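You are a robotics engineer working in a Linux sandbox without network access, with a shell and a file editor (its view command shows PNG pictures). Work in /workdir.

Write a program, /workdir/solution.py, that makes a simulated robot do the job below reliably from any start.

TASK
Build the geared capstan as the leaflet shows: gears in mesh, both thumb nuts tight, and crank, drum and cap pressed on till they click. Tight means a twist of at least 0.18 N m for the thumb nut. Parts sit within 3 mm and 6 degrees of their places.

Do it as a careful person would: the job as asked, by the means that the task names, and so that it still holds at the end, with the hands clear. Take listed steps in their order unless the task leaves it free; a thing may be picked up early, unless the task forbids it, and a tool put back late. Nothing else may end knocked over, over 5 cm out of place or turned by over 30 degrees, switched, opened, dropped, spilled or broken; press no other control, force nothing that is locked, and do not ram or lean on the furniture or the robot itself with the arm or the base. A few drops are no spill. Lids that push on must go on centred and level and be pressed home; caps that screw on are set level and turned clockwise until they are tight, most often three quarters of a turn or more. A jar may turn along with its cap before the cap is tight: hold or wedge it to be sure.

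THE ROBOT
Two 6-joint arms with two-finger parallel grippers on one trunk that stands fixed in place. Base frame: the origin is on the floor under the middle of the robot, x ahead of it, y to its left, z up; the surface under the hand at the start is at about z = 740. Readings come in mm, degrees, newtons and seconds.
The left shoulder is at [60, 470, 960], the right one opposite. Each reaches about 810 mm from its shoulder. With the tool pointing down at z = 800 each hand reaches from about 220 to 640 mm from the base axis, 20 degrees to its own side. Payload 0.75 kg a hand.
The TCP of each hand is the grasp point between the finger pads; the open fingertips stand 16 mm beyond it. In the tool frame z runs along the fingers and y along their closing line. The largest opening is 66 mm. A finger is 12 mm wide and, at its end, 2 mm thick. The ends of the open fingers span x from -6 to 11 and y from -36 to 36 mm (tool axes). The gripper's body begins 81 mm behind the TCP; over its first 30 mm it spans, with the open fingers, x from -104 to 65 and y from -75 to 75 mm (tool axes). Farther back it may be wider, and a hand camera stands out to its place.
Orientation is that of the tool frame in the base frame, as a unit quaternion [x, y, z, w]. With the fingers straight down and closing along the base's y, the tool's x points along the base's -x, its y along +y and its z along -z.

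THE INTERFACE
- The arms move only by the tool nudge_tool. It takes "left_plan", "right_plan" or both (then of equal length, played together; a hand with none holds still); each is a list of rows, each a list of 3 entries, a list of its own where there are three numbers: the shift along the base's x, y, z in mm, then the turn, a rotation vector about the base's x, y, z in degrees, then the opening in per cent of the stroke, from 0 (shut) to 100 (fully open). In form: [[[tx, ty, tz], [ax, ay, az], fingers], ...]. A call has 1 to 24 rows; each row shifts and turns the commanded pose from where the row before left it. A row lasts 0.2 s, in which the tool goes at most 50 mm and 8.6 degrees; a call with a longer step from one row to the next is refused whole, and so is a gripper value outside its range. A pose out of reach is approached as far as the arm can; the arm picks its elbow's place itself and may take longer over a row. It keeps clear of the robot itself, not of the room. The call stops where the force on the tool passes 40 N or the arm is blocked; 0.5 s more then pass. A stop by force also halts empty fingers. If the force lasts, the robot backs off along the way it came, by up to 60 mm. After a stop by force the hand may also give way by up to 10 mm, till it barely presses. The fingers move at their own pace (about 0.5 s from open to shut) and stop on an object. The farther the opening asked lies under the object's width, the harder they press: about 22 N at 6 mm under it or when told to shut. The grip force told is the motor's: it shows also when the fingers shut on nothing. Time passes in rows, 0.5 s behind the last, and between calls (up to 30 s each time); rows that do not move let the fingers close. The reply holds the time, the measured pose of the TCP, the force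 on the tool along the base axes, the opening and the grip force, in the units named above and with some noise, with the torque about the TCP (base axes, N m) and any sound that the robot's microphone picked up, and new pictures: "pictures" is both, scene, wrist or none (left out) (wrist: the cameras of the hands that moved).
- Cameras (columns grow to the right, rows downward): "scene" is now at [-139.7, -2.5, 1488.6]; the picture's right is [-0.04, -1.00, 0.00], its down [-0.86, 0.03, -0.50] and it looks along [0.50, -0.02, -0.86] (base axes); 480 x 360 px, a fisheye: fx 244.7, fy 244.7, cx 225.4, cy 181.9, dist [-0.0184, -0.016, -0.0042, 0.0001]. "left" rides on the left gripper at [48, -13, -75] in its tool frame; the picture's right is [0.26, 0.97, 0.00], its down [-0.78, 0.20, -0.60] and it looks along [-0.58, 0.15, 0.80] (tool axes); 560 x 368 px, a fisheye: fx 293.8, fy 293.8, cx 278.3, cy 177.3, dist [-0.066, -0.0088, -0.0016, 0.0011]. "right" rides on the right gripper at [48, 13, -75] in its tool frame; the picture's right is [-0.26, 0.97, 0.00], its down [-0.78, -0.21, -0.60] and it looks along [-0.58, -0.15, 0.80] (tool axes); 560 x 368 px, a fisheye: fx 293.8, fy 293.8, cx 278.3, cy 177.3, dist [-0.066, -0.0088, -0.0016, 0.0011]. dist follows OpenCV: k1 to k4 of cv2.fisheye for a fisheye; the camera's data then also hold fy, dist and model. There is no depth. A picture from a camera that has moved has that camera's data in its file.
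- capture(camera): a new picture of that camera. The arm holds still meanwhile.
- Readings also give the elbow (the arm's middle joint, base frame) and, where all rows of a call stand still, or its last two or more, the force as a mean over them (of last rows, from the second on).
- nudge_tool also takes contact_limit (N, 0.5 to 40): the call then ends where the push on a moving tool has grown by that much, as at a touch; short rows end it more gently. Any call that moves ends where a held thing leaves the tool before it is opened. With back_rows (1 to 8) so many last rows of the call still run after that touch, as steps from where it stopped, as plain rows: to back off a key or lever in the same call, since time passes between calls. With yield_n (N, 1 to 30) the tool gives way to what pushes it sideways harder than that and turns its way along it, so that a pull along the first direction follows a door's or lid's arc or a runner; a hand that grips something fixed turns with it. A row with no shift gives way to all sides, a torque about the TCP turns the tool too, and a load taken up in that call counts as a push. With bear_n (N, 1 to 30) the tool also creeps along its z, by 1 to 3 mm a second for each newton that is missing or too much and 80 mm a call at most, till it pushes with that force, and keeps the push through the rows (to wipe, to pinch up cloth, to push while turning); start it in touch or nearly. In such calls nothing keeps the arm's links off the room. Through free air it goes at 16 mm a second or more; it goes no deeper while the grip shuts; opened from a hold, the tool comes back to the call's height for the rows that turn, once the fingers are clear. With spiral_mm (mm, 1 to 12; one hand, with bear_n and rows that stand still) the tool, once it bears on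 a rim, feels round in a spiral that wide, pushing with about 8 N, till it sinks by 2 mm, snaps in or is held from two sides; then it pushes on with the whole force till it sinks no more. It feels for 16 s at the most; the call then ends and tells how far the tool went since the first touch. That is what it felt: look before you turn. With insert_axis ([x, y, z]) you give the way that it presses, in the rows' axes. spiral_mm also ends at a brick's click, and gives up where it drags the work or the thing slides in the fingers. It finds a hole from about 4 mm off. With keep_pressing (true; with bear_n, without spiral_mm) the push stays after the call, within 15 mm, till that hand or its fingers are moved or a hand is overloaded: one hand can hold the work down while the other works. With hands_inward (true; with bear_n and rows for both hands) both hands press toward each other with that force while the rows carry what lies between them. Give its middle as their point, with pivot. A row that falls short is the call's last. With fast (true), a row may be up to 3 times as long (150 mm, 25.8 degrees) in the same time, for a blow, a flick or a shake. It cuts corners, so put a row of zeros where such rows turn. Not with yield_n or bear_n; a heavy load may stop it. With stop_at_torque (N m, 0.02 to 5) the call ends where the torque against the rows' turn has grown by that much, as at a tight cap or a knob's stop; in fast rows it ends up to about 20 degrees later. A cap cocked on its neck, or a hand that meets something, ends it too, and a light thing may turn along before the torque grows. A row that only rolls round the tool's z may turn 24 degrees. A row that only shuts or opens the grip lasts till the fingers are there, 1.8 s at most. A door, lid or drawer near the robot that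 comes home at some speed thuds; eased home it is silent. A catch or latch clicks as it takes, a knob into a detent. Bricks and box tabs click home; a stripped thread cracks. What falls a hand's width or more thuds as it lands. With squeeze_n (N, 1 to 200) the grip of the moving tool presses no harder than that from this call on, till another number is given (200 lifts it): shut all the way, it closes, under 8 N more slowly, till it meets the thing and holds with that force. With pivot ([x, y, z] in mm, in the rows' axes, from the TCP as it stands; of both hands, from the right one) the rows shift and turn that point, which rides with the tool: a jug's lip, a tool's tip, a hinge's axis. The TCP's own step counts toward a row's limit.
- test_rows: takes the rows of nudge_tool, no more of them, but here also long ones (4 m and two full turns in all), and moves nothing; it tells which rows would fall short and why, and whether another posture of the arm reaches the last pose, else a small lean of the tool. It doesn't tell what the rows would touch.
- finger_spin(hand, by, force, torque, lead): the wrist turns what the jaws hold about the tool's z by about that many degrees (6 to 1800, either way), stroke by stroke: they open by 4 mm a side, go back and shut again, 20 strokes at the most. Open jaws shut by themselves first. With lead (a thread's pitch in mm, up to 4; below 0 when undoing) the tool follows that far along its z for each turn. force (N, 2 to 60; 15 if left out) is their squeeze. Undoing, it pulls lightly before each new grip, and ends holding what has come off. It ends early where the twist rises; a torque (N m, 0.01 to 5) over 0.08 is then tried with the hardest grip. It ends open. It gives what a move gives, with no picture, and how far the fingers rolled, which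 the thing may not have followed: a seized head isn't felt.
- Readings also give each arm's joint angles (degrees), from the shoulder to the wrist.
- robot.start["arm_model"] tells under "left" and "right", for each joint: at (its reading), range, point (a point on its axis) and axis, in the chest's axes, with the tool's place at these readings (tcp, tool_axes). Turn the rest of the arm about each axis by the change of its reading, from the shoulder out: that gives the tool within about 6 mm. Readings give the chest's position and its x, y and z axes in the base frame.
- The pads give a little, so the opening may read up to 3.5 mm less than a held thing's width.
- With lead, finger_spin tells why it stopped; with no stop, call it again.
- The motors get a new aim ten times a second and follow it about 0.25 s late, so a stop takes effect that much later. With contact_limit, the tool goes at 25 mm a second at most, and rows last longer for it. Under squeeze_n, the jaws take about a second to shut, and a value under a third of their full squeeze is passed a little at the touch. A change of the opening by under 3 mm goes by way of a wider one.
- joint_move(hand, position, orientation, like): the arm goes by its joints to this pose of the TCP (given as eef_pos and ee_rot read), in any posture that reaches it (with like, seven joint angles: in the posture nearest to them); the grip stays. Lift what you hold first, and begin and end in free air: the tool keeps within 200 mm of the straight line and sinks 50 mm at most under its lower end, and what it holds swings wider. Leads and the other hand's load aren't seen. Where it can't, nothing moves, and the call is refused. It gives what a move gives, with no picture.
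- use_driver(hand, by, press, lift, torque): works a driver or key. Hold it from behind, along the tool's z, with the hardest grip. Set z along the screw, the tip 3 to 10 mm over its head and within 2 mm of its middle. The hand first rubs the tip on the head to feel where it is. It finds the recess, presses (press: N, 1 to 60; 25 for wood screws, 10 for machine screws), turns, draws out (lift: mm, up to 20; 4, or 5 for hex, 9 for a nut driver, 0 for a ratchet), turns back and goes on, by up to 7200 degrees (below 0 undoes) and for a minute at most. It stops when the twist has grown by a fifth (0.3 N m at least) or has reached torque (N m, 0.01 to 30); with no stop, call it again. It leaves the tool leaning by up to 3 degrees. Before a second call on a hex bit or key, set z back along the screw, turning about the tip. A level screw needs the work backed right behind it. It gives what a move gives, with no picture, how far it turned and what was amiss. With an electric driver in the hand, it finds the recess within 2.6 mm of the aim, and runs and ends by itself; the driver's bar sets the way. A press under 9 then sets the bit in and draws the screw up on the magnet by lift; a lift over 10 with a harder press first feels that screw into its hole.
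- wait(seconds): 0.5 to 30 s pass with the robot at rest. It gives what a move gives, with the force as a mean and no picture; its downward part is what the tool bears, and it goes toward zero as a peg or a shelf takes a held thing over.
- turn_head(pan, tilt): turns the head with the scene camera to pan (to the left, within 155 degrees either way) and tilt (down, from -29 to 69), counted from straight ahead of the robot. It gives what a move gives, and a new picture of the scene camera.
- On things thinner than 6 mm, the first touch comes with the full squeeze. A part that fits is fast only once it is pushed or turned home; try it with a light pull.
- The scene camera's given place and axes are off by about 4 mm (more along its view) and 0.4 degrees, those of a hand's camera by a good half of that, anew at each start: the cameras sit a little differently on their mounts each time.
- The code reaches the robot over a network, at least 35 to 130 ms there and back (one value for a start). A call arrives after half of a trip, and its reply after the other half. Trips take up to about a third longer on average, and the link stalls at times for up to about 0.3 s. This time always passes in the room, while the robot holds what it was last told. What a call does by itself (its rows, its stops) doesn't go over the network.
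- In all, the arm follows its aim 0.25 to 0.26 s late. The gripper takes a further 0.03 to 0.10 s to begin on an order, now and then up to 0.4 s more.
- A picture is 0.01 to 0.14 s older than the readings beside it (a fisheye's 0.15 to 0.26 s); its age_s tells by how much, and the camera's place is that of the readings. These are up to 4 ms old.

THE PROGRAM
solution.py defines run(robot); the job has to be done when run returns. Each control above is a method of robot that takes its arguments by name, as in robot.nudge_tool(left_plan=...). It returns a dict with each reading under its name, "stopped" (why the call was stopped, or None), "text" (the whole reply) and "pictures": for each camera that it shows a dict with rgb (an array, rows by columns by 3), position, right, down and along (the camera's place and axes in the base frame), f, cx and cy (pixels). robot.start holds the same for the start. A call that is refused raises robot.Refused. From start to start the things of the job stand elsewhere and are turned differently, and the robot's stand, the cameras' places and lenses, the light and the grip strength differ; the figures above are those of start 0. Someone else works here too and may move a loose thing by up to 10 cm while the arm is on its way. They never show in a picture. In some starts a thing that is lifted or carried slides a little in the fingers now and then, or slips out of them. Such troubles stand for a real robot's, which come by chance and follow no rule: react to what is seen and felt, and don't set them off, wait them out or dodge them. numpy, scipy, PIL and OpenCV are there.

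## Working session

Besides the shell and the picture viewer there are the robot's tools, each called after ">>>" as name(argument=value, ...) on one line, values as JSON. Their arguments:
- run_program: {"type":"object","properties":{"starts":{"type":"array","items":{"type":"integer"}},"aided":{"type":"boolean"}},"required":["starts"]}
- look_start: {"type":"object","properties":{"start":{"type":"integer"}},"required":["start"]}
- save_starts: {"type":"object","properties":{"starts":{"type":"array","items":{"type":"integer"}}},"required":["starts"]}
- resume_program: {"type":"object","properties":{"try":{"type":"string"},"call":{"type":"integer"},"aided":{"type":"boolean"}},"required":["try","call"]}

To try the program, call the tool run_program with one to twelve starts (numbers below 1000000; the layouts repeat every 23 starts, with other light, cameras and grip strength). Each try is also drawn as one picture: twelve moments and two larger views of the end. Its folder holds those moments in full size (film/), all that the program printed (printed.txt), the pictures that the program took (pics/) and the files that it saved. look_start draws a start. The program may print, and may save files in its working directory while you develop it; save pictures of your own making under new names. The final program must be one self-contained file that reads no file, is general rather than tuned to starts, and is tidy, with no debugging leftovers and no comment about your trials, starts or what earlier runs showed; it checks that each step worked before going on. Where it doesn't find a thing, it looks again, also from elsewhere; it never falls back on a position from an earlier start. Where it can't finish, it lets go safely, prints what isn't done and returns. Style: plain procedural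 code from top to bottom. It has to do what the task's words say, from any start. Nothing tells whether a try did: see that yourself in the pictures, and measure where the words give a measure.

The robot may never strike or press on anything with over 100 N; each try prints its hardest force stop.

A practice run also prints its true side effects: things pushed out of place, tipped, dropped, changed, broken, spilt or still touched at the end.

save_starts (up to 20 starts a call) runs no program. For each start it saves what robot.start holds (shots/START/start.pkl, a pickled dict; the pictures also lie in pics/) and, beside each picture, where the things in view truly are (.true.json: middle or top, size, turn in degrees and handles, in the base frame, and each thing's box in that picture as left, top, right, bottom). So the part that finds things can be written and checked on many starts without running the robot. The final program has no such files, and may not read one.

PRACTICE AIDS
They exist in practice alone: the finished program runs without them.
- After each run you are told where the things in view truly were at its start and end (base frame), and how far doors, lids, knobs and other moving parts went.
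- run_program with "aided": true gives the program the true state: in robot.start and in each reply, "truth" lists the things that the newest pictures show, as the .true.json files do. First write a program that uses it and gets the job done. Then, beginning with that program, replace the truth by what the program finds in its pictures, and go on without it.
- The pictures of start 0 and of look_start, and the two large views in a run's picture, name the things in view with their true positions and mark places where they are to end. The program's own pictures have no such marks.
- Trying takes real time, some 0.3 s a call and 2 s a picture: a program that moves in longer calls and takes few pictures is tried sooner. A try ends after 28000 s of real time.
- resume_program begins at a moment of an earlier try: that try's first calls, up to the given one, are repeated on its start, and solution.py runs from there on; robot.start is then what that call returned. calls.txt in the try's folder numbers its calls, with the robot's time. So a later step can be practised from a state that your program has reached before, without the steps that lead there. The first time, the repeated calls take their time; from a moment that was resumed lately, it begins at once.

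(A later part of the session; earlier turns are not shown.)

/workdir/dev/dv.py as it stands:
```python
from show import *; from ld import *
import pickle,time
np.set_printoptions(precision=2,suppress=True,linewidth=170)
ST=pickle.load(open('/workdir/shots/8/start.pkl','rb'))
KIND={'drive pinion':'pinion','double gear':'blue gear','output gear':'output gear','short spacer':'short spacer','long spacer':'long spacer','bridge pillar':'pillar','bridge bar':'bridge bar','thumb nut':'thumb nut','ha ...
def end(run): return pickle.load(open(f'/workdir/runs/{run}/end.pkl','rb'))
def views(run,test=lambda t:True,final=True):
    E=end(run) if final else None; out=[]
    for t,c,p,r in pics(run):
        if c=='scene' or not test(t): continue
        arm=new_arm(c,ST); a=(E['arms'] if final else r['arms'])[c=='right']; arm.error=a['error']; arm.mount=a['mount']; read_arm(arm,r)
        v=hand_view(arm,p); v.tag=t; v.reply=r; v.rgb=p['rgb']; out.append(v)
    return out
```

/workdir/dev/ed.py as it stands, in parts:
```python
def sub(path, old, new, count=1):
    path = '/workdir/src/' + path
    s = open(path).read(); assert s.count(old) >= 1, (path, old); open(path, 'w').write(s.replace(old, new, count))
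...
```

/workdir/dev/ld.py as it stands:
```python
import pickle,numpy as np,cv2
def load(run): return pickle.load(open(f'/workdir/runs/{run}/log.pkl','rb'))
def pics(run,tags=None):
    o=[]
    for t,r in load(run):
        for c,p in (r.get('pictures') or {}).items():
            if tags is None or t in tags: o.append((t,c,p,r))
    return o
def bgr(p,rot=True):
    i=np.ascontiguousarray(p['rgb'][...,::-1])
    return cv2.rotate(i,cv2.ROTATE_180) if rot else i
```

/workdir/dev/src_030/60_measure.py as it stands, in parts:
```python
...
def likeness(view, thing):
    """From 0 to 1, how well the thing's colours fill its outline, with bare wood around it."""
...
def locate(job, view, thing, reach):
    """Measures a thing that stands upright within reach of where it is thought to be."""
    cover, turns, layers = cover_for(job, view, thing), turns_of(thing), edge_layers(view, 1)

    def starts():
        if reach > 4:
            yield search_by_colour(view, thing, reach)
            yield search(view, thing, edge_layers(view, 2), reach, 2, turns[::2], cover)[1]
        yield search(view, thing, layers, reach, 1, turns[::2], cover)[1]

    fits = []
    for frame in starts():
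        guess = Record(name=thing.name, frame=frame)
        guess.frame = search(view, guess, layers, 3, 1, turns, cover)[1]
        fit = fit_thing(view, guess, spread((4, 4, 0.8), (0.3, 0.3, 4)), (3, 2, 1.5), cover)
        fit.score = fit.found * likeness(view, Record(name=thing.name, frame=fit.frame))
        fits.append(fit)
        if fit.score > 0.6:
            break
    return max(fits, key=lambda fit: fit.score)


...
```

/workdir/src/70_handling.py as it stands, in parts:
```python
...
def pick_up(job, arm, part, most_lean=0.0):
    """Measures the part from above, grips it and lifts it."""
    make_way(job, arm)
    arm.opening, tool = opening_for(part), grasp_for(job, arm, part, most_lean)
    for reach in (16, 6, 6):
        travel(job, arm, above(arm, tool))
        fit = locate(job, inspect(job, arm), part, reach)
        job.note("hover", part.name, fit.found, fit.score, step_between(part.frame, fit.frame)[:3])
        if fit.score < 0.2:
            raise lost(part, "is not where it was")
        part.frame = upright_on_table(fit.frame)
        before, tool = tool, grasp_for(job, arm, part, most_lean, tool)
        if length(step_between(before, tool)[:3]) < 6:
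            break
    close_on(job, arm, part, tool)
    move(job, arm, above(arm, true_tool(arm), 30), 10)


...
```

View /workdir/dev/v.png

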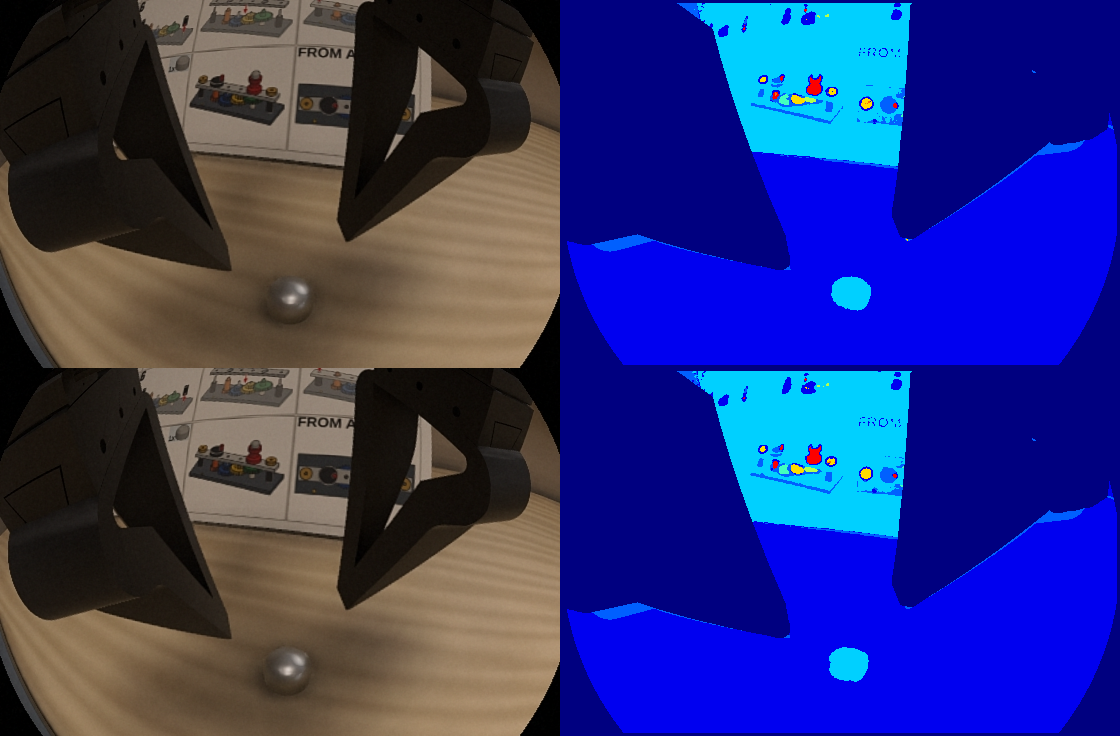

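```bash
cd /workdir/dev && python3 - <<'E'
from ed import *
sub('60_measure.py','''        fit.score = fit.found * likeness(view, Record(name=thing.name, frame=fit.frame))
''','''        fit.likeness = likeness(view, Record(name=thing.name, frame=fit.frame))
        fit.score = fit.found * fit.likeness
''')
sub('70_handling.py','''        if fit.score < 0.2:
''','''        if fit.score < 0.2 and fit.likeness < 0.6:
''')
E
cat ed.py; ./build.sh dev/x_common.py dev/x_full.py; grep -n "likeness" ../solution.py; cat sk.py nips.py moved.py | head -80
```

```text
def sub(path, old, new, count=1):
    path = '/workdir/src/' + path
    s = open(path).read(); assert s.count(old) >= 1, (path, old); open(path, 'w').write(s.replace(old, new, count))
def func(path, name, new):
    """replaces a top-level function (or removes it if new is empty)"""
    import re
    path = '/workdir/src/' + path
    s = open(path).read()
    m = re.search(r'^def %s\(.*?(?=^\n\n\S|\Z)' % name, s, re.S | re.M); assert m, name
    open(path, 'w').write(s[:m.start()] + new.lstrip('\n') + s[m.end():] if new else s[:m.start()] + s[m.end() + 2:])
1083:def likeness(view, thing):
1120:        fit.likeness = likeness(view, Record(name=thing.name, frame=fit.frame))
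1121:        fit.score = fit.found * fit.likeness
1486:        if fit.score < 0.2 and fit.likeness < 0.6:
from dv import *
import re, sys, glob, os
H = {'short spacer': 11, 'long spacer': 22, 'pinion': 52.8, 'blue gear': 20.5, 'yellow gear': 20.5, 'output gear': 30.8, 'pillar': 34, 'bridge bar': 9, 'thumb nut': 14, 'crank': 29, 'drum': 46, 'cap': 15.6}
TIP = {s[0]: s[2] for s in STEPS}
for pat in sys.argv[1:]:
  for d in sorted(glob.glob('/workdir/runs/' + pat)):
    run = os.path.basename(d); L = {r['n']: (t, r) for t, r in load(run)}; out = []; prev = 0
    for line in open(d + '/notes.txt'):
        m = re.match(r'\[(\d+)\] seek t \S+ \[([^\]]*)\]', line)
        if m:
            n = int(m[1]); foot = np.array(m[2].split(), float); t, r = L[n]
            ys = np.array([-100, -54, -18, 0, 18, 54, 100]); foot[1] -= ys[np.abs(ys - foot[1]).argmin()]
            c = [x for x in r.get('truth') or [] if KIND.get(x['name']) == t.replace('yellow', 'blue')]
            c = min(c, key=lambda x: length(x['centre'] - np.array(r['left_eef_pos']))) if c else None
            dz = foot[2] - (c['centre'][2] - H[t] / 2 - 740) if c is not None else np.nan
            out.append(('' if n - prev < 2 else '| ' + t[:6] + ' ') + '(%.1f %.1f %.0f e%.0f)' % (*foot[:2], foot[2] - TIP[t], dz)); prev = n
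    print(run, ' '.join(out))
from dv import *
import re, sys, glob, os
for pat in sys.argv[1:]:
  for d in sorted(glob.glob('/workdir/runs/' + pat)):
    run = os.path.basename(d); L = {r['n']: (t, r) for t, r in load(run)}; out = []; last = None
    for line in open(d + '/notes.txt'):
        m = re.match(r'\[(\d+)\] stroke (\S+) (\S+)', line)
        if m:
            n = int(m[1]); t, r = L[n]; y = re.search(r'\[\((\S+),', line); y = float(y[1]) if y else np.nan
            if float(m[2]) > 2090:
                out.append('%s%.0f/%.0f%s M%.2f' % ('| ' if last[0] <= 2090 else '', float(m[3]), (last[1] - y + 20) % 360 - 20, '*%.2f' % r['arguments']['stop_at_torque'] if r['stopped'] else '', r['left_moment'][2])); g = r['left_grip_force']
            last = float(m[2]), y
    if out: print(run, 'grip', g, '  '.join(out))
import sys
from ld import *
COUNT={'thumb nut':2,'bridge pillar':2,'double gear':2,'deck bollard':4}
def scan(run):
    L=load(run); last={}; print(run)
    for t,r in L:
        tcps=[np.array(r[a+'_eef_pos']) for a in('left','right') if a+'_eef_pos' in r]
        T=r.get('truth') or []
        for name in {x['name'] for x in T}:
            now=[(np.array(x['centre']),x['tilt']) for x in T if x['name']==name]
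            known=last.setdefault(name,[])
            for c,tilt in now:
                near=min(np.linalg.norm(c-p) for p in tcps)
                k=min(known,key=lambda k:np.linalg.norm(k['c']-c)) if known else None
                d=np.linalg.norm(k['c']-c) if k else 1e9
                if d>6 and len(known)<COUNT.get(name,1): known.append(dict(c=c,n=r['n'],near=near)); continue
                if d>6:
                    free=[q for q in known if all(np.linalg.norm(q['c']-e)>6 for e,_ in now)] or known
                    k=min(free,key=lambda q:np.linalg.norm(q['c']-c)-1000*(q['near']<50))
                    if k['near']>50 and (near>50): print('  ',k['n'],'->',r['n'],t,name,k['c'],c,round(np.linalg.norm(k['c']-c)),'tilt',tilt,'hand',round(k['near']),round(near))
                k.update(c=c,n=r['n'],near=near)
for run in sys.argv[1:]: scan(run)
```

>>> run_program(starts=[460,461,462,463,464,465,466,467,468,469,470,471], aided=true)

```text
start 460: the program ran to its end; ended at 1280 s after 749 calls; force stops 0; side effects: none; picture: runs/033_start460/film.png
truly, at the start (base frame, mm): drive pinion middle [499.0, 296.0, 766.0], turned 101.0 degrees; double gear middle [560.0, 74.0, 750.0], turned -122.0 degrees; double gear middle [338.0, -184.0, 750.0], turned -10.0 degrees; output gear middle [654.0, -129.0, 755.0], turned -44.0 degrees; short spacer middle [427.0, 482.0, 745.0], turned 41.0 degrees; long spacer middle [592.0, 168.0, 751.0], turned -11.0 degrees; bridge pillar middle [531.0, 165.0, 757.0], turned 109.0 degrees; bridge pillar middle [420.0, 258.0, 757.0], turned 25.0 degrees; bridge bar middle [290.0, 131.0, 744.0], turned -64.0 degrees; thumb nut middle [501.0, -101.0, 747.0], turned 5.0 degrees; thumb nut middle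 [390.0, -53.0, 747.0], turned 23.0 degrees; hand crank middle [557.0, -9.0, 754.0], turned 88.0 degrees; capstan drum middle [427.0, -213.0, 763.0], turned -134.0 degrees; drum cap middle [281.0, -68.0, 748.0], turned -72.0 degrees; capstan bedplate middle [445.0, 100.0, 775.0], turned -90.0 degrees; launch motor middle [270.0, -361.0, 750.0], turned -96.0 degrees
truly, at the end (base frame, mm): drive pinion middle [434.0, 161.0, 778.0], turned -2.0 degrees; double gear middle [428.0, 126.0, 762.0], turned 149.0 degrees; double gear middle [421.0, 91.0, 773.0], turned -45.0 degrees; output gear middle [414.0, 55.0, 789.0], turned 50.0 degrees; bridge pillar middle [405.0, 10.0, 769.0], turned -1.0 degrees; bridge bar middle [424.0, 109.0, 790.0], turned -101.0 degrees; thumb nut middle [405.0, 10.0, 802.0], turned -82.0 degrees; thumb nut middle [443.0, 207.0, 802.0], turned -108.0 degrees; hand crank middle [434.0, 161.0, 812.0], turned -73.0 degrees; capstan drum middle [414.0, 55.0, 820.0], turned 176.0 degrees; drum cap middle [414.0, 55.0, 844.0], turned 142.0 degrees; steering servo middle [265.0, -450.0, 753.0], turned -82.0 degrees; launch motor middle [270.0, -361.0, 750.0], turned -96.0 degrees; trim weight middle [345.0, -465.0, 748.0], turned -95.0 degrees; launch battery middle [345.0, -370.0, 750.0], turned -86.0 degrees; deck bollard middle [440.0, -450.0, 750.0], turned -90.0 degrees
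Setback: the pinion is not where it was.
built

start 461: the program ran to its end; ended at 1417 s after 809 calls; force stops 0; side effects: none; picture: runs/033_start461/film.png
truly, at the start (base frame, mm): drive pinion middle [469.0, 331.0, 766.0], turned -40.0 degrees; double gear middle [674.0, 385.0, 750.0], turned 44.0 degrees; double gear middle [635.0, -294.0, 750.0], turned -172.0 degrees; output gear middle [525.0, -264.0, 755.0], turned -122.0 degrees; short spacer middle [294.0, 251.0, 745.0], turned -142.0 degrees; long spacer middle [352.0, 81.0, 751.0], turned -167.0 degrees; bridge pillar middle [319.0, 359.0, 757.0], turned -46.0 degrees; bridge pillar middle [585.0, 211.0, 757.0], turned -158.0 degrees; bridge bar middle [288.0, 84.0, 744.0], turned -95.0 degrees; thumb nut middle [253.0, -188.0, 747.0], turned -63.0 degrees; thumb nut middle [537.0, -133.0, 747.0], turned -94.0 degrees; hand crank middle [464.0, -115.0, 754.0], turned -147.0 degrees; capstan drum middle [593.0, 74.0, 763.0], turned 38.0 degrees; drum cap middle [553.0, -57.0, 748.0], turned -59.0 degrees; capstan bedplate middle [445.0, 100.0, 775.0], turned -90.0 degrees; launch battery middle [345.0, -370.0, 750.0], turned -86.0 degrees
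truly, at the end (base frame, mm): drive pinion middle [430.0, 173.0, 778.0], turned -167.0 degrees; double gear middle [423.0, 137.0, 762.0], turned -85.0 degrees; double gear middle [417.0, 102.0, 773.0], turned 119.0 degrees; output gear middle [410.0, 66.0, 789.0], turned 178.0 degrees; bridge pillar middle [401.0, 21.0, 769.0], turned 90.0 degrees; bridge bar middle [420.0, 120.0, 790.0], turned -101.0 degrees; thumb nut middle [439.0, 218.0, 802.0], turned 3.0 degrees; thumb nut middle [401.0, 21.0, 802.0], turned 176.0 degrees; hand crank middle [430.0, 173.0, 812.0], turned 161.0 degrees; capstan drum middle [410.0, 66.0, 820.0], turned 21.0 degrees; drum cap middle [410.0, 66.0, 844.0], turned -96.0 degrees; steering servo middle [265.0, -450.0, 753.0], turned -82.0 degrees; trim weight middle [345.0, -465.0, 748.0], turned -95.0 degrees; launch motor middle [270.0, -361.0, 750.0], turned -96.0 degrees; launch battery middle [345.0, -370.0, 750.0], turned -86.0 degrees; deck bollard middle [440.0, -450.0, 750.0], turned -90.0 degrees
Setback: the short spacer is not where it was.
built

start 462: the program ran to its end; ended at 1310 s after 757 calls; force stops 0; side effects: none; picture: runs/033_start462/film.png
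truly, at the start (base frame, mm): drive pinion middle [497.0, 288.0, 766.0], turned -27.0 degrees; double gear middle [586.0, 37.0, 750.0], turned 23.0 degrees; double gear middle [575.0, -156.0, 750.0], turned 116.0 degrees; output gear middle [537.0, -49.0, 755.0], turned 156.0 degrees; short spacer middle [294.0, 368.0, 745.0], turned 154.0 degrees; long spacer middle [525.0, 127.0, 751.0], turned 17.0 degrees; bridge pillar middle [575.0, 297.0, 757.0], turned 3.0 degrees; bridge pillar middle [441.0, 355.0, 757.0], turned 34.0 degrees; bridge bar middle [286.0, 158.0, 744.0], turned -100.0 degrees; thumb nut middle [238.0, -229.0, 747.0], turned -79.0 degrees; thumb nut middle [260.0, -129.0, 747.0], turned -162.0 degrees; hand crank middle [416.0, -302.0, 754.0], turned -121.0 degrees; capstan drum middle [393.0, -169.0, 763.0], turned -64.0 degrees; drum cap middle [599.0, -302.0, 748.0], turned 6.0 degrees; capstan bedplate middle [445.0, 100.0, 775.0], turned -90.0 degrees; launch battery middle [345.0, -370.0, 750.0], turned -86.0 degrees
truly, at the end (base frame, mm): drive pinion middle [435.0, 180.0, 778.0], turned -142.0 degrees; double gear middle [428.0, 145.0, 762.0], turned 157.0 degrees; double gear middle [421.0, 109.0, 773.0], turned 131.0 degrees; output gear middle [414.0, 74.0, 789.0], turned 143.0 degrees; bridge pillar middle [405.0, 29.0, 769.0], turned -120.0 degrees; bridge bar middle [424.0, 127.0, 790.0], turned -102.0 degrees; thumb nut middle [405.0, 29.0, 802.0], turned -49.0 degrees; thumb nut middle [445.0, 225.0, 802.0], turned 42.0 degrees; hand crank middle [435.0, 180.0, 812.0], turned -142.0 degrees; capstan drum middle [414.0, 74.0, 820.0], turned -115.0 degrees; drum cap middle [414.0, 74.0, 844.0], turned -26.0 degrees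; steering servo middle [265.0, -450.0, 753.0], turned -82.0 degrees; launch motor middle [270.0, -361.0, 750.0], turned -96.0 degrees; trim weight middle [345.0, -465.0, 748.0], turned -95.0 degrees; launch battery middle [345.0, -370.0, 750.0], turned -86.0 degrees; deck bollard middle [440.0, -450.0, 750.0], turned -90.0 degrees
built

start 463: the program ran to its end; ended at 1036 s after 626 calls; force stops 0; side effects: none; picture: runs/033_start463/film.png
truly, at the start (base frame, mm): drive pinion middle [492.0, 438.0, 766.0], turned -52.0 degrees; double gear middle [561.0, 342.0, 750.0], turned -131.0 degrees; double gear middle [550.0, 38.0, 750.0], turned 50.0 degrees; output gear middle [515.0, -73.0, 755.0], turned 159.0 degrees; long spacer middle [441.0, 410.0, 751.0], turned -56.0 degrees; bridge pillar middle [408.0, 350.0, 757.0], turned -139.0 degrees; bridge pillar middle [306.0, 317.0, 757.0], turned -72.0 degrees; bridge bar middle [326.0, 91.0, 744.0], turned 98.0 degrees; thumb nut middle [320.0, -110.0, 747.0], turned -163.0 degrees; thumb nut middle [255.0, 146.0, 747.0], turned 4.0 degrees; hand crank middle [567.0, -214.0, 754.0], turned -72.0 degrees; capstan drum middle [363.0, -284.0, 763.0], turned 4.0 degrees; drum cap middle [423.0, -83.0, 748.0], turned 76.0 degrees; capstan bedplate middle [445.0, 100.0, 775.0], turned -90.0 degrees; launch battery middle [345.0, -370.0, 750.0], turned -86.0 degrees; launch motor middle [270.0, -361.0, 750.0], turned -96.0 degrees
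truly, at the end (base frame, mm): drive pinion middle [433.0, 176.0, 778.0], turned -179.0 degrees; double gear middle [429.0, 140.0, 762.0], turned 110.0 degrees; double gear middle [423.0, 105.0, 773.0], turned -41.0 degrees; output gear middle [418.0, 69.0, 789.0], turned -140.0 degrees; bridge pillar middle [411.0, 23.0, 769.0], turned 102.0 degrees; bridge bar middle [426.0, 123.0, 790.0], turned 82.0 degrees; thumb nut middle [411.0, 24.0, 802.0], turned 62.0 degrees; hand crank middle [567.0, -214.0, 754.0], turned -72.0 degrees; capstan drum middle [363.0, -284.0, 763.0], turned 4.0 degrees; drum cap middle [423.0, -83.0, 748.0], turned 76.0 degrees; steering servo middle [265.0, -450.0, 753.0], turned -82.0 degrees; launch motor middle [270.0, -361.0, 750.0], turned -96.0 degrees; trim weight middle [345.0, -465.0, 748.0], turned -95.0 degrees; launch battery middle [345.0, -370.0, 750.0], turned -86.0 degrees; deck bollard middle [440.0, -450.0, 750.0], turned -90.0 degrees; deck bollard middle [440.0, -370.0, 750.0], turned -90.0 degrees
Setback: the thumb nut has slipped out of the fingers.
Setback: the thumb nut has slipped out of the fingers.
Setback: the fingers have missed the thumb nut.
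Setback: the fingers did not close on the thumb nut.
Setback: the fingers did not close on the thumb nut.
Setback: the fingers did not close on the thumb nut.
Setback: the fingers did not close on the thumb nut.
thumb nut the fingers did not close on the thumb nut

start 464: the program ran to its end; ended at 1372 s after 808 calls; force stops 0; side effects: none; picture: runs/033_start464/film.png
truly, at the start (base frame, mm): drive pinion middle [582.0, 219.0, 766.0], turned 122.0 degrees; double gear middle [602.0, 315.0, 750.0], turned -180.0 degrees; double gear middle [341.0, -26.0, 750.0], turned 30.0 degrees; output gear middle [386.0, -118.0, 755.0], turned 180.0 degrees; short spacer middle [284.0, -11.0, 745.0], turned 88.0 degrees; long spacer middle [392.0, 397.0, 751.0], turned 93.0 degrees; bridge pillar middle [653.0, 330.0, 757.0], turned 171.0 degrees; bridge pillar middle [424.0, 283.0, 757.0], turned 30.0 degrees; bridge bar middle [294.0, 141.0, 744.0], turned -119.0 degrees; thumb nut middle [598.0, 28.0, 747.0], turned 23.0 degrees; thumb nut middle [445.0, -191.0, 747.0], turned -62.0 degrees; hand crank middle [280.0, -226.0, 754.0], turned -15.0 degrees; capstan drum middle [517.0, -100.0, 763.0], turned 34.0 degrees; drum cap middle [329.0, -108.0, 748.0], turned -100.0 degrees; capstan bedplate middle [445.0, 100.0, 775.0], turned -90.0 degrees; launch motor middle [270.0, -361.0, 750.0], turned -96.0 degrees
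truly, at the end (base frame, mm): drive pinion middle [432.0, 170.0, 778.0], turned 11.0 degrees; double gear middle [426.0, 135.0, 762.0], turned -108.0 degrees; double gear middle [421.0, 99.0, 773.0], turned -141.0 degrees; output gear middle [416.0, 64.0, 789.0], turned 102.0 degrees; bridge pillar middle [409.0, 18.0, 769.0], turned 42.0 degrees; bridge bar middle [424.0, 118.0, 790.0], turned 81.0 degrees; thumb nut middle [439.0, 216.0, 802.0], turned -175.0 degrees; thumb nut middle [409.0, 18.0, 802.0], turned -157.0 degrees; hand crank middle [432.0, 170.0, 812.0], turned -65.0 degrees; capstan drum middle [416.0, 64.0, 820.0], turned -46.0 degrees; drum cap middle [416.0, 64.0, 844.0], turned -164.0 degrees; steering servo middle [265.0, -450.0, 753.0], turned -82.0 degrees; launch motor middle [270.0, -361.0, 750.0], turned -96.0 degrees; trim weight middle [345.0, -465.0, 748.0], turned -95.0 degrees; launch battery middle [345.0, -370.0, 750.0], turned -86.0 degrees; deck bollard middle [440.0, -450.0, 750.0], turned -90.0 degrees
Setback: the pinion is not where it was.
Setback: the fingers have missed the thumb nut.
built

start 465: the program ran to its end; ended at 1225 s after 723 calls; force stops 0; side effects: none; picture: runs/033_start465/film.png
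truly, at the start (base frame, mm): drive pinion middle [378.0, 428.0, 766.0], turned 17.0 degrees; double gear middle [594.0, 300.0, 750.0], turned 15.0 degrees; double gear middle [410.0, -125.0, 750.0], turned -131.0 degrees; output gear middle [624.0, 92.0, 755.0], turned 50.0 degrees; short spacer middle [321.0, 440.0, 745.0], turned 115.0 degrees; long spacer middle [380.0, 507.0, 751.0], turned -27.0 degrees; bridge pillar middle [280.0, 303.0, 757.0], turned 18.0 degrees; bridge pillar middle [395.0, 385.0, 757.0], turned -118.0 degrees; bridge bar middle [367.0, 188.0, 744.0], turned -91.0 degrees; thumb nut middle [494.0, -5.0, 747.0], turned -80.0 degrees; thumb nut middle [533.0, -267.0, 747.0], turned 124.0 degrees; hand crank middle [588.0, -40.0, 754.0], turned -140.0 degrees; capstan drum middle [619.0, -209.0, 763.0], turned 22.0 degrees; drum cap middle [365.0, -5.0, 748.0], turned -95.0 degrees; capstan bedplate middle [495.0, 150.0, 775.0], turned -90.0 degrees; launch motor middle [320.0, -311.0, 750.0], turned -96.0 degrees
truly, at the end (base frame, mm): double gear middle [473.0, 179.0, 762.0], turned -119.0 degrees; double gear middle [466.0, 143.0, 773.0], turned 162.0 degrees; output gear middle [460.0, 108.0, 789.0], turned 10.0 degrees; long spacer middle [460.0, 108.0, 763.0], turned -177.0 degrees; bridge pillar middle [451.0, 63.0, 769.0], turned 113.0 degrees; bridge bar middle [469.0, 161.0, 790.0], turned -101.0 degrees; thumb nut middle [452.0, 63.0, 802.0], turned 68.0 degrees; hand crank middle [479.0, 214.0, 812.0], turned 113.0 degrees; capstan drum middle [460.0, 108.0, 820.0], turned -22.0 degrees; drum cap middle [460.0, 108.0, 844.0], turned 176.0 degrees; steering servo middle [315.0, -400.0, 753.0], turned -82.0 degrees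; trim weight middle [395.0, -415.0, 748.0], turned -95.0 degrees; launch motor middle [320.0, -311.0, 750.0], turned -96.0 degrees; main deck middle [345.0, -585.0, 758.0], turned -88.0 degrees; launch battery middle [395.0, -320.0, 750.0], turned -86.0 degrees; deck bollard middle [490.0, -400.0, 750.0], turned -90.0 degrees
built

start 466: the program ran to its end; ended at 1353 s after 760 calls; force stops 0; side effects: none; picture: runs/033_start466/film.png
truly, at the start (base frame, mm): drive pinion middle [565.0, 445.0, 766.0], turned -111.0 degrees; double gear middle [387.0, 557.0, 750.0], turned 18.0 degrees; double gear middle [674.0, 244.0, 750.0], turned 24.0 degrees; output gear middle [586.0, -147.0, 755.0], turned 128.0 degrees; long spacer middle [614.0, 383.0, 751.0], turned -173.0 degrees; bridge pillar middle [473.0, 307.0, 757.0], turned -90.0 degrees; bridge pillar middle [710.0, 331.0, 757.0], turned -18.0 degrees; bridge bar middle [413.0, 229.0, 744.0], turned 92.0 degrees; thumb nut middle [425.0, -201.0, 747.0], turned -110.0 degrees; thumb nut middle [589.0, -29.0, 747.0], turned 77.0 degrees; hand crank middle [647.0, 51.0, 754.0], turned 4.0 degrees; capstan drum middle [453.0, -29.0, 763.0], turned 129.0 degrees; drum cap middle [654.0, -54.0, 748.0], turned -131.0 degrees; launch motor middle [371.0, -260.0, 750.0], turned -96.0 degrees; launch battery middle [445.0, -270.0, 750.0], turned -86.0 degrees; capstan bedplate middle [545.0, 200.0, 775.0], turned -90.0 degrees
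truly, at the end (base frame, mm): double gear middle [522.0, 226.0, 762.0], turned -142.0 degrees; double gear middle [516.0, 191.0, 773.0], turned -78.0 degrees; output gear middle [509.0, 155.0, 789.0], turned 51.0 degrees; long spacer middle [508.0, 155.0, 763.0], turned 56.0 degrees; bridge pillar middle [499.0, 111.0, 769.0], turned -170.0 degrees; bridge bar middle [518.0, 209.0, 790.0], turned -101.0 degrees; thumb nut middle [500.0, 110.0, 802.0], turned 56.0 degrees; thumb nut middle [538.0, 307.0, 802.0], turned -45.0 degrees; hand crank middle [529.0, 261.0, 812.0], turned -38.0 degrees; capstan drum middle [509.0, 155.0, 820.0], turned 63.0 degrees; drum cap middle [509.0, 155.0, 844.0], turned -178.0 degrees; steering servo middle [365.0, -350.0, 753.0], turned -82.0 degrees; main deck middle [395.0, -535.0, 758.0], turned -88.0 degrees; trim weight middle [445.0, -365.0, 748.0], turned -95.0 degrees; launch motor middle [371.0, -260.0, 750.0], turned -96.0 degrees; launch battery middle [445.0, -270.0, 750.0], turned -86.0 degrees
Setback: the cap is not where it was.
built

start 467: the program ran to its end; ended at 1193 s after 702 calls; force stops 0; side effects: none; picture: runs/033_start467/film.png
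truly, at the start (base frame, mm): drive pinion middle [578.0, 256.0, 766.0], turned 82.0 degrees; double gear middle [442.0, 393.0, 750.0], turned 114.0 degrees; double gear middle [299.0, -168.0, 750.0], turned -117.0 degrees; output gear middle [506.0, 19.0, 755.0], turned 65.0 degrees; short spacer middle [388.0, 472.0, 745.0], turned -85.0 degrees; long spacer middle [523.0, 352.0, 751.0], turned -134.0 degrees; bridge pillar middle [365.0, 313.0, 757.0], turned 116.0 degrees; bridge pillar middle [310.0, 435.0, 757.0], turned 106.0 degrees; bridge bar middle [287.0, 146.0, 744.0], turned -62.0 degrees; thumb nut middle [368.0, 358.0, 747.0], turned -124.0 degrees; hand crank middle [533.0, 182.0, 754.0], turned -180.0 degrees; capstan drum middle [565.0, -59.0, 763.0], turned -119.0 degrees; drum cap middle [246.0, -89.0, 748.0], turned -160.0 degrees; launch battery middle [345.0, -270.0, 750.0], turned -86.0 degrees; launch motor middle [270.0, -261.0, 750.0], turned -96.0 degrees; capstan bedplate middle [445.0, 200.0, 775.0], turned -90.0 degrees
truly, at the end (base frame, mm): double gear middle [436.0, 220.0, 762.0], turned -12.0 degrees; double gear middle [435.0, 184.0, 773.0], turned -179.0 degrees; output gear middle [434.0, 148.0, 789.0], turned -31.0 degrees; long spacer middle [434.0, 148.0, 763.0], turned 114.0 degrees; bridge pillar middle [432.0, 102.0, 769.0], turned -21.0 degrees; bridge bar middle [436.0, 203.0, 790.0], turned -92.0 degrees; thumb nut middle [439.0, 302.0, 802.0], turned 100.0 degrees; thumb nut middle [433.0, 102.0, 802.0], turned 79.0 degrees; hand crank middle [438.0, 256.0, 812.0], turned 78.0 degrees; capstan drum middle [434.0, 148.0, 820.0], turned -169.0 degrees; drum cap middle [434.0, 148.0, 844.0], turned -58.0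 degrees; main deck middle [295.0, -535.0, 758.0], turned -88.0 degrees; steering servo middle [265.0, -350.0, 753.0], turned -82.0 degrees; trim weight middle [345.0, -365.0, 748.0], turned -95.0 degrees; launch motor middle [270.0, -261.0, 750.0], turned -96.0 degrees; launch battery middle [345.0, -270.0, 750.0], turned -86.0 degrees
built

start 468: the program ran to its end; ended at 1212 s after 732 calls; force stops 0; side effects: none; picture: runs/033_start468/film.png
truly, at the start (base frame, mm): drive pinion middle [413.0, 479.0, 766.0], turned 143.0 degrees; double gear middle [271.0, 341.0, 750.0], turned -67.0 degrees; double gear middle [643.0, -102.0, 750.0], turned -96.0 degrees; output gear middle [344.0, -83.0, 755.0], turned 125.0 degrees; short spacer middle [347.0, 207.0, 745.0], turned 117.0 degrees; long spacer middle [409.0, 363.0, 751.0], turned -129.0 degrees; bridge pillar middle [520.0, 133.0, 757.0], turned -34.0 degrees; bridge pillar middle [327.0, 422.0, 757.0], turned -36.0 degrees; bridge bar middle [288.0, 135.0, 744.0], turned -90.0 degrees; thumb nut middle [591.0, -309.0, 747.0], turned 4.0 degrees; thumb nut middle [343.0, 56.0, 747.0], turned -12.0 degrees; hand crank middle [448.0, -242.0, 754.0], turned 2.0 degrees; capstan drum middle [456.0, -133.0, 763.0], turned -96.0 degrees; drum cap middle [526.0, -101.0, 748.0], turned -37.0 degrees; capstan bedplate middle [445.0, 100.0, 775.0], turned -90.0 degrees; launch battery middle [345.0, -370.0, 750.0], turned -86.0 degrees
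truly, at the end (base frame, mm): drive pinion middle [432.0, 168.0, 778.0], turned 5.0 degrees; double gear middle [426.0, 133.0, 762.0], turned 179.0 degrees; double gear middle [421.0, 97.0, 773.0], turned 17.0 degrees; output gear middle [414.0, 62.0, 789.0], turned 64.0 degrees; bridge pillar middle [406.0, 17.0, 769.0], turned 96.0 degrees; bridge bar middle [424.0, 116.0, 790.0], turned -100.0 degrees; thumb nut middle [407.0, 17.0, 802.0], turned -69.0 degrees; thumb nut middle [440.0, 214.0, 802.0], turned -117.0 degrees; hand crank middle [432.0, 168.0, 812.0], turned -29.0 degrees; capstan drum middle [414.0, 62.0, 820.0], turned -165.0 degrees; drum cap middle [414.0, 62.0, 844.0], turned -97.0 degrees; steering servo middle [265.0, -450.0, 753.0], turned -82.0 degrees; launch motor middle [270.0, -361.0, 750.0], turned -96.0 degrees; trim weight middle [345.0, -465.0, 748.0], turned -95.0 degrees; launch battery middle [345.0, -370.0, 750.0], turned -86.0 degrees; deck bollard middle [440.0, -450.0, 750.0], turned -90.0 degrees
built

start 469: the program ran to its end; ended at 1318 s after 755 calls; force stops 0; side effects: none; picture: runs/033_start469/film.png
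truly, at the start (base frame, mm): drive pinion middle [599.0, 80.0, 766.0], turned -143.0 degrees; double gear middle [384.0, 366.0, 750.0], turned -48.0 degrees; double gear middle [309.0, -92.0, 750.0], turned 174.0 degrees; output gear middle [544.0, -83.0, 755.0], turned -48.0 degrees; short spacer middle [339.0, 94.0, 745.0], turned -101.0 degrees; long spacer middle [274.0, 324.0, 751.0], turned 159.0 degrees; bridge pillar middle [647.0, 307.0, 757.0], turned -96.0 degrees; bridge pillar middle [265.0, 369.0, 757.0], turned -38.0 degrees; bridge bar middle [271.0, 171.0, 744.0], turned -91.0 degrees; thumb nut middle [355.0, -164.0, 747.0], turned -158.0 degrees; thumb nut middle [244.0, -82.0, 747.0], turned -165.0 degrees; hand crank middle [416.0, -103.0, 754.0], turned -101.0 degrees; capstan drum middle [536.0, -160.0, 763.0], turned 116.0 degrees; drum cap middle [418.0, -331.0, 748.0], turned 167.0 degrees; launch motor middle [270.0, -361.0, 750.0], turned -96.0 degrees; launch battery middle [345.0, -370.0, 750.0], turned -86.0 degrees
truly, at the end (base frame, mm): drive pinion middle [437.0, 169.0, 778.0], turned 156.0 degrees; double gear middle [429.0, 134.0, 762.0], turned 172.0 degrees; double gear middle [422.0, 99.0, 773.0], turned -176.0 degrees; output gear middle [414.0, 63.0, 789.0], turned -127.0 degrees; bridge pillar middle [404.0, 19.0, 769.0], turned 168.0 degrees; bridge bar middle [425.0, 117.0, 790.0], turned -102.0 degrees; thumb nut middle [405.0, 18.0, 802.0], turned 110.0 degrees; thumb nut middle [446.0, 214.0, 802.0], turned -115.0 degrees; hand crank middle [437.0, 169.0, 812.0], turned -158.0 degrees; capstan drum middle [414.0, 63.0, 820.0], turned 44.0 degrees; drum cap middle [414.0, 63.0, 844.0], turned -26.0 degrees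; steering servo middle [265.0, -450.0, 753.0], turned -82.0 degrees; launch motor middle [270.0, -361.0, 750.0], turned -96.0 degrees; trim weight middle [345.0, -465.0, 748.0], turned -95.0 degrees; launch battery middle [345.0, -370.0, 750.0], turned -86.0 degrees; deck bollard middle [440.0, -450.0, 750.0], turned -90.0 degrees
Setback: the yellow gear is not where it was.
built

start 470: the program ran to its end; ended at 1275 s after 754 calls; force stops 0; side effects: none; picture: runs/033_start470/film.png
truly, at the start (base frame, mm): drive pinion middle [243.0, 319.0, 766.0], turned -24.0 degrees; double gear middle [576.0, 261.0, 750.0], turned 3.0 degrees; double gear middle [535.0, 62.0, 750.0], turned -165.0 degrees; output gear middle [377.0, -240.0, 755.0], turned -73.0 degrees; short spacer middle [464.0, 317.0, 745.0], turned 92.0 degrees; long spacer middle [463.0, 391.0, 751.0], turned 15.0 degrees; bridge pillar middle [279.0, 256.0, 757.0], turned -140.0 degrees; bridge pillar middle [435.0, 263.0, 757.0], turned -43.0 degrees; bridge bar middle [290.0, 100.0, 744.0], turned 115.0 degrees; thumb nut middle [255.0, -214.0, 747.0], turned 95.0 degrees; thumb nut middle [514.0, -237.0, 747.0], turned -66.0 degrees; hand crank middle [518.0, -137.0, 754.0], turned -14.0 degrees; capstan drum middle [536.0, -67.0, 763.0], turned 164.0 degrees; drum cap middle [418.0, -150.0, 748.0], turned 23.0 degrees; capstan bedplate middle [445.0, 100.0, 775.0], turned -90.0 degrees; launch battery middle [345.0, -370.0, 750.0], turned -86.0 degrees
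truly, at the end (base frame, mm): double gear middle [417.0, 134.0, 762.0], turned -124.0 degrees; double gear middle [410.0, 99.0, 773.0], turned 77.0 degrees; output gear middle [402.0, 63.0, 789.0], turned -179.0 degrees; bridge pillar middle [393.0, 18.0, 769.0], turned 146.0 degrees; bridge bar middle [413.0, 117.0, 790.0], turned 78.0 degrees; thumb nut middle [433.0, 214.0, 802.0], turned -149.0 degrees; thumb nut middle [393.0, 18.0, 802.0], turned -135.0 degrees; hand crank middle [424.0, 169.0, 812.0], turned -97.0 degrees; capstan drum middle [402.0, 63.0, 820.0], turned 50.0 degrees; drum cap middle [402.0, 63.0, 844.0], turned -61.0 degrees; steering servo middle [265.0, -450.0, 753.0], turned -82.0 degrees; trim weight middle [345.0, -465.0, 748.0], turned -95.0 degrees; launch motor middle [270.0, -361.0, 750.0], turned -96.0 degrees; launch battery middle [345.0, -370.0, 750.0], turned -86.0 degrees; deck bollard middle [440.0, -450.0, 750.0], turned -90.0 degrees; deck bollard middle [440.0, -370.0, 750.0], turned -90.0 degrees
Setback: the thumb nut has slipped out of the fingers.
built

start 471: the program ran to its end; ended at 806 s after 476 calls; force stops 0; side effects: none; picture: runs/033_start471/film.png
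truly, at the start (base frame, mm): drive pinion middle [551.0, 285.0, 766.0], turned -87.0 degrees; double gear middle [643.0, 286.0, 750.0], turned 70.0 degrees; double gear middle [613.0, 25.0, 750.0], turned 27.0 degrees; output gear middle [562.0, -154.0, 755.0], turned 154.0 degrees; long spacer middle [319.0, 327.0, 751.0], turned 18.0 degrees; bridge pillar middle [395.0, 141.0, 757.0], turned -171.0 degrees; bridge pillar middle [300.0, 402.0, 757.0], turned -149.0 degrees; bridge bar middle [330.0, 95.0, 744.0], turned -96.0 degrees; thumb nut middle [498.0, -66.0, 747.0], turned 51.0 degrees; thumb nut middle [349.0, -166.0, 747.0], turned -90.0 degrees; hand crank middle [431.0, -272.0, 754.0], turned -180.0 degrees; capstan drum middle [403.0, -184.0, 763.0], turned -114.0 degrees; drum cap middle [393.0, 21.0, 748.0], turned 46.0 degrees; launch battery middle [395.0, -370.0, 750.0], turned -86.0 degrees; deck bollard middle [490.0, -370.0, 750.0], turned -90.0 degrees; launch motor middle [320.0, -361.0, 750.0], turned -96.0 degrees
truly, at the end (base frame, mm): drive pinion middle [485.0, 178.0, 778.0], turned 148.0 degrees; double gear middle [476.0, 143.0, 762.0], turned -51.0 degrees; double gear middle [467.0, 109.0, 773.0], turned -150.0 degrees; output gear middle [458.0, 74.0, 789.0], turned 10.0 degrees; bridge pillar middle [447.0, 29.0, 769.0], turned 76.0 degrees; bridge pillar middle [497.0, 223.0, 769.0], turned 86.0 degrees; bridge bar middle [471.0, 126.0, 790.0], turned -104.0 degrees; thumb nut middle [497.0, 223.0, 802.0], turned 134.0 degrees; thumb nut middle [349.0, -166.0, 747.0], turned -90.0 degrees; hand crank middle [431.0, -272.0, 754.0], turned -180.0 degrees; capstan drum middle [403.0, -184.0, 763.0], turned -114.0 degrees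; drum cap middle [381.0, 26.0, 748.0], turned 52.0 degrees; steering servo middle [315.0, -450.0, 753.0], turned -82.0 degrees; launch motor middle [320.0, -361.0, 750.0], turned -96.0 degrees; trim weight middle [395.0, -465.0, 748.0], turned -95.0 degrees; launch battery middle [395.0, -370.0, 750.0], turned -86.0 degrees
Setback: the thumb nut has slipped out of the fingers.
Setback: the thumb nut is not level on its stud.
Setback: the fingers have missed the thumb nut.
Setback: the fingers did not close on the thumb nut.
Setback: the fingers did not close on the thumb nut.
Setback: the fingers did not close on the thumb nut.
Setback: the fingers did not close on the thumb nut.
thumb nut the fingers did not close on the thumb nut
```

```bash
cd /workdir
awk '/===== thumb nut/{f=1} f' runs/033_start471/notes.txt | cut -c1-210 | head -90
```

```text
[333] ===== thumb nut 569.9
[333] checkpoint
[336] hover thumb nut 0.96 0.87 [ 1.36  1.42 -0.15]
[339] at grasp thumb nut 0.79 0.72 [ 0.39  0.29 -0.63] [-1.01 -1.34 -2.24  0.07  0.3  -0.1 ]
[340] width 24.5
[343] held thumb nut 0.88 [ 1.91  0.15  3.09 -0.38  1.13  0.74]
[347] set down thumb nut [333.75  -0.36 740.74] 0.42 3.5
[353] hover thumb nut 0.93 0.88 [-0.17 -1.    0.29]
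[356] at grasp thumb nut 0.75 0.7 [-0.29 -0.05  0.29] [-0.49 -0.46 -0.52 -0.08 -0.03 -0.08]
[357] width 25.0
[359] !! [] stopped in row 10 (left hand): the held thing left the tool; the commanded pose is now the measured one
[359] SETBACK the thumb nut has slipped out of the fingers
[363] plate 1.0 0.95 578.84 [ 0.22  1.16  0.47  0.2  -0.03 -0.05]
[363] views 85 [('left', array([302., -26., 918.])), ('left', array([262., 117., 918.])), ('left', array([349., 120., 918.]))]
[369] is cap 0.74 [379.55  27.39]
[369] is thumb nut 0.53 [362.68  65.64]
[371] hover thumb nut 0.81 0.74 [-0.83 -1.28 -0.53]
[378] at grasp thumb nut 0.63 0.56 [-0.67 -0.42 -0.78] [ 0.71  1.32 -1.49  0.17  0.16  0.46]
[379] width 25.0
[382] held thumb nut 0.72 [-0.96 -0.13  2.14  0.05  2.16 -0.42]
[382] plate 0.98 0.95 471.75 [-1.1  -0.71 -1.47  0.09  0.07 -0.06]
[388] seek t 658.9 [ -2.5  100.96  66.22] F [0.5, -0.7, 5.7] M [0.04, 0.14, -0.08] w 25.0  []
[389] slide t 659.9 [ -2.35 100.78  63.17] F [5.0, -3.3, 10.7] M [0.18, 0.09, 0.02] w 25.0  []
[390] slide t 660.9 [ -2.29 100.78  63.17] F [-2.6, 1.2, 8.4] M [-0.05, -0.03, 0.08] w 25.0  []
[391] held thumb nut 0.74 [-0.26  0.11 -2.16 -0.03  0.53  0.04]
[391] plate 0.95 0.93 468.53 [ 0.16 -0.28 -0.45 -0.02 -0.05 -0.04]
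[391] nut on [-2.44  0.82 65.79] 0.48
[391] SETBACK the thumb nut is not level on its stud
[395] held thumb nut 0.77 [-0.18  0.    0.22 -0.07 -0.94  0.07]
[397] set down thumb nut [499.66 299.61 737.59] 0.28 1.5
[402] plate 1.0 0.95 575.35 [0.59 0.7  1.35 0.02 0.1  0.24]
[404] hover thumb nut 0.82 0.7 [-1.3  -1.37 -0.55]
[407] at grasp thumb nut 0.39 0.33 [-0.1  -0.4  -0.14] [ 0.27  0.55 -0.26  0.05  0.1   0.  ]
[408] width 24.5
[411] held thumb nut 0.83 [-0.43 -0.26  3.86  0.24  5.8   1.65]
[411] plate 0.96 0.94 490.29 [-0.63 -0.2  -1.49  0.11  0.08 -0.15]
[417] seek t 705.6 [ 0.55 99.97 67.51] F [1.8, -1.1, 6.8] M [0.07, 0.21, 0.04] w 24.5  []
[418] seek t 708.2 [ -1.13 100.77  60.54] F [-1.4, 0.0, 0.6] M [-0.06, -0.29, -0.05] w 24.5  []
[419] held thumb nut 0.64 [-0.04  0.05  0.22  0.09  1.07 -0.24]
[419] plate 0.9 0.75 481.88 [-0.35 -0.52 -0.15 -0.02  0.01 -0.03]
[419] nut on [-0.94  1.28 60.62] 1.32
[420] stroke 54.08 54.08 [0.05, -0.05, 0.03] [4.4, -2.4, -5.0] 24.5 [  0.45 101.51  63.04]  [(151.0, 806.0)]
[423] plate 1.0 0.93 296.27 [-0.04  0.65  0.2  -0.01  0.07 -0.05]
[427] SETBACK the fingers have missed the thumb nut
[431] plate 1.0 0.96 581.4 [ 1.34 -0.09  0.89 -0.04 -0.09  0.26]
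[433] plate 0.99 0.96 581.64 [-1.03 -0.11 -1.11 -0.01 -0.09 -0.12]
[433] on pin thumb nut 0.91 201.8 [-0.06  0.81 -4.14]
[437] at grasp thumb nut 0.76 0.0 [0.07 0.66 0.46] [ 0.29 -0.03  0.6  -0.12 -0.27  0.19]
[438] width 30.4
[438] SETBACK the fingers did not close on the thumb nut
[442] plate 0.99 0.93 578.37 [ 0.96  0.52  0.69 -0.15 -0.11  0.02]
[444] plate 0.96 0.92 607.63 [-1.03 -0.27 -1.32  0.09 -0.21 -0.11]
[444] on pin thumb nut 0.89 197.78 [ 0.15  0.67 -4.1 ]
[448] at grasp thumb nut 0.69 0.0 [ 0.59  0.18 -0.31] [ 0.11  0.03 -1.05 -0.2  -0.17 -0.14]
[449] width 30.3
[449] SETBACK the fingers did not close on the thumb nut
[453] plate 0.99 0.9 580.3 [ 1.43  0.26  1.1  -0.14  0.04  0.3 ]
[455] plate 0.96 0.92 609.71 [-1.67 -0.38 -1.55 -0.   -0.19 -0.23]
[455] on pin thumb nut 0.9 195.84 [ 0.06  0.8  -3.88]
[459] at grasp thumb nut 0.76 0.0 [0.08 0.63 0.11] [-0.03 -0.04  0.13 -0.04 -0.19 -0.38]
[460] width 30.3
[460] SETBACK the fingers did not close on the thumb nut
[464] plate 0.99 0.93 577.29 [ 1.41  0.67  1.29 -0.1   0.01  0.06]
[466] plate 0.96 0.92 596.45 [-0.95 -0.4  -1.68  0.11 -0.28 -0.01]
[466] on pin thumb nut 0.92 198.88 [ 0.48  0.71 -3.96]
[471] at grasp thumb nut 0.76 0.0 [0.46 0.01 0.18] [-0.21 -0.02 -0.16  0.14 -0.05  0.19]
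[472] width 30.4
[472] SETBACK the fingers did not close on the thumb nut
[472] TROUBLE the fingers did not close on the thumb nut
```

```bash
cd /workdir/dev && cat tr.py pv.py res.sh
```

```text
import sys
from dv import *
run, a, b = sys.argv[1], int(sys.argv[2]), int(sys.argv[3]); names = sys.argv[4:]
arm = new_arm('left', ST); arms = [arm, new_arm('right', ST)]
for t, r in load(run):
    if a <= r['n'] <= b and 'clock' in r:
        k = int('right_plan' in r['arguments']); arm = arms[k]; s = arm.name
        arm.error = r['arms'][k]['error']; read_arm(arm, r); T = true_tool(arm)
        th = [(x['name'][:8], [int(v) for v in x['centre']], int(x['yaw']), int(x['tilt'])) for x in r.get('truth') or [] if any(n in x['name'] for n in names) and length(x['centre'][:2] - T[:2, 3]) < 220]
        ar = {k[0] if k.endswith('plan') else k[:4]: (len(v) if k.endswith('plan') else v) for k, v in r['arguments'].items()}
        print(r['n'], ' '.join(f'{k}{v}' for k, v in ar.items()), 'tips', carry(T, [2.5, 0, 16]).round(1), 'hd %.0f tl %.1f' % (heading_of(T) / DEG, 180 - tilt_of(T) / DEG), 'w', r[s + '_width'], 'F', np.round(r[s + '_wrist_force']).astype(int), *th, (r['stopped'] or '')[:30])
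import sys
from ld import *; from mont import mont
run = sys.argv[1]; ns = [int(a) for a in sys.argv[2:]]
P = [(r['n'], bgr(p, c != 'scene')) for t, c, p, r in pics(run) if r['n'] in ns]
mont([p for n, p in P], 3 if len(P) != 4 else 2, 1, labels=[n for n, p in P])
#!/bin/bash
# usage: res.sh run call [LAST]
cd /workdir; dev/build.sh dev/x_common.py dev/x_full.py
echo "RESUME='/workdir/runs/$1/state_$2.pkl'; LAST=${3:-99}" >> solution.py
```

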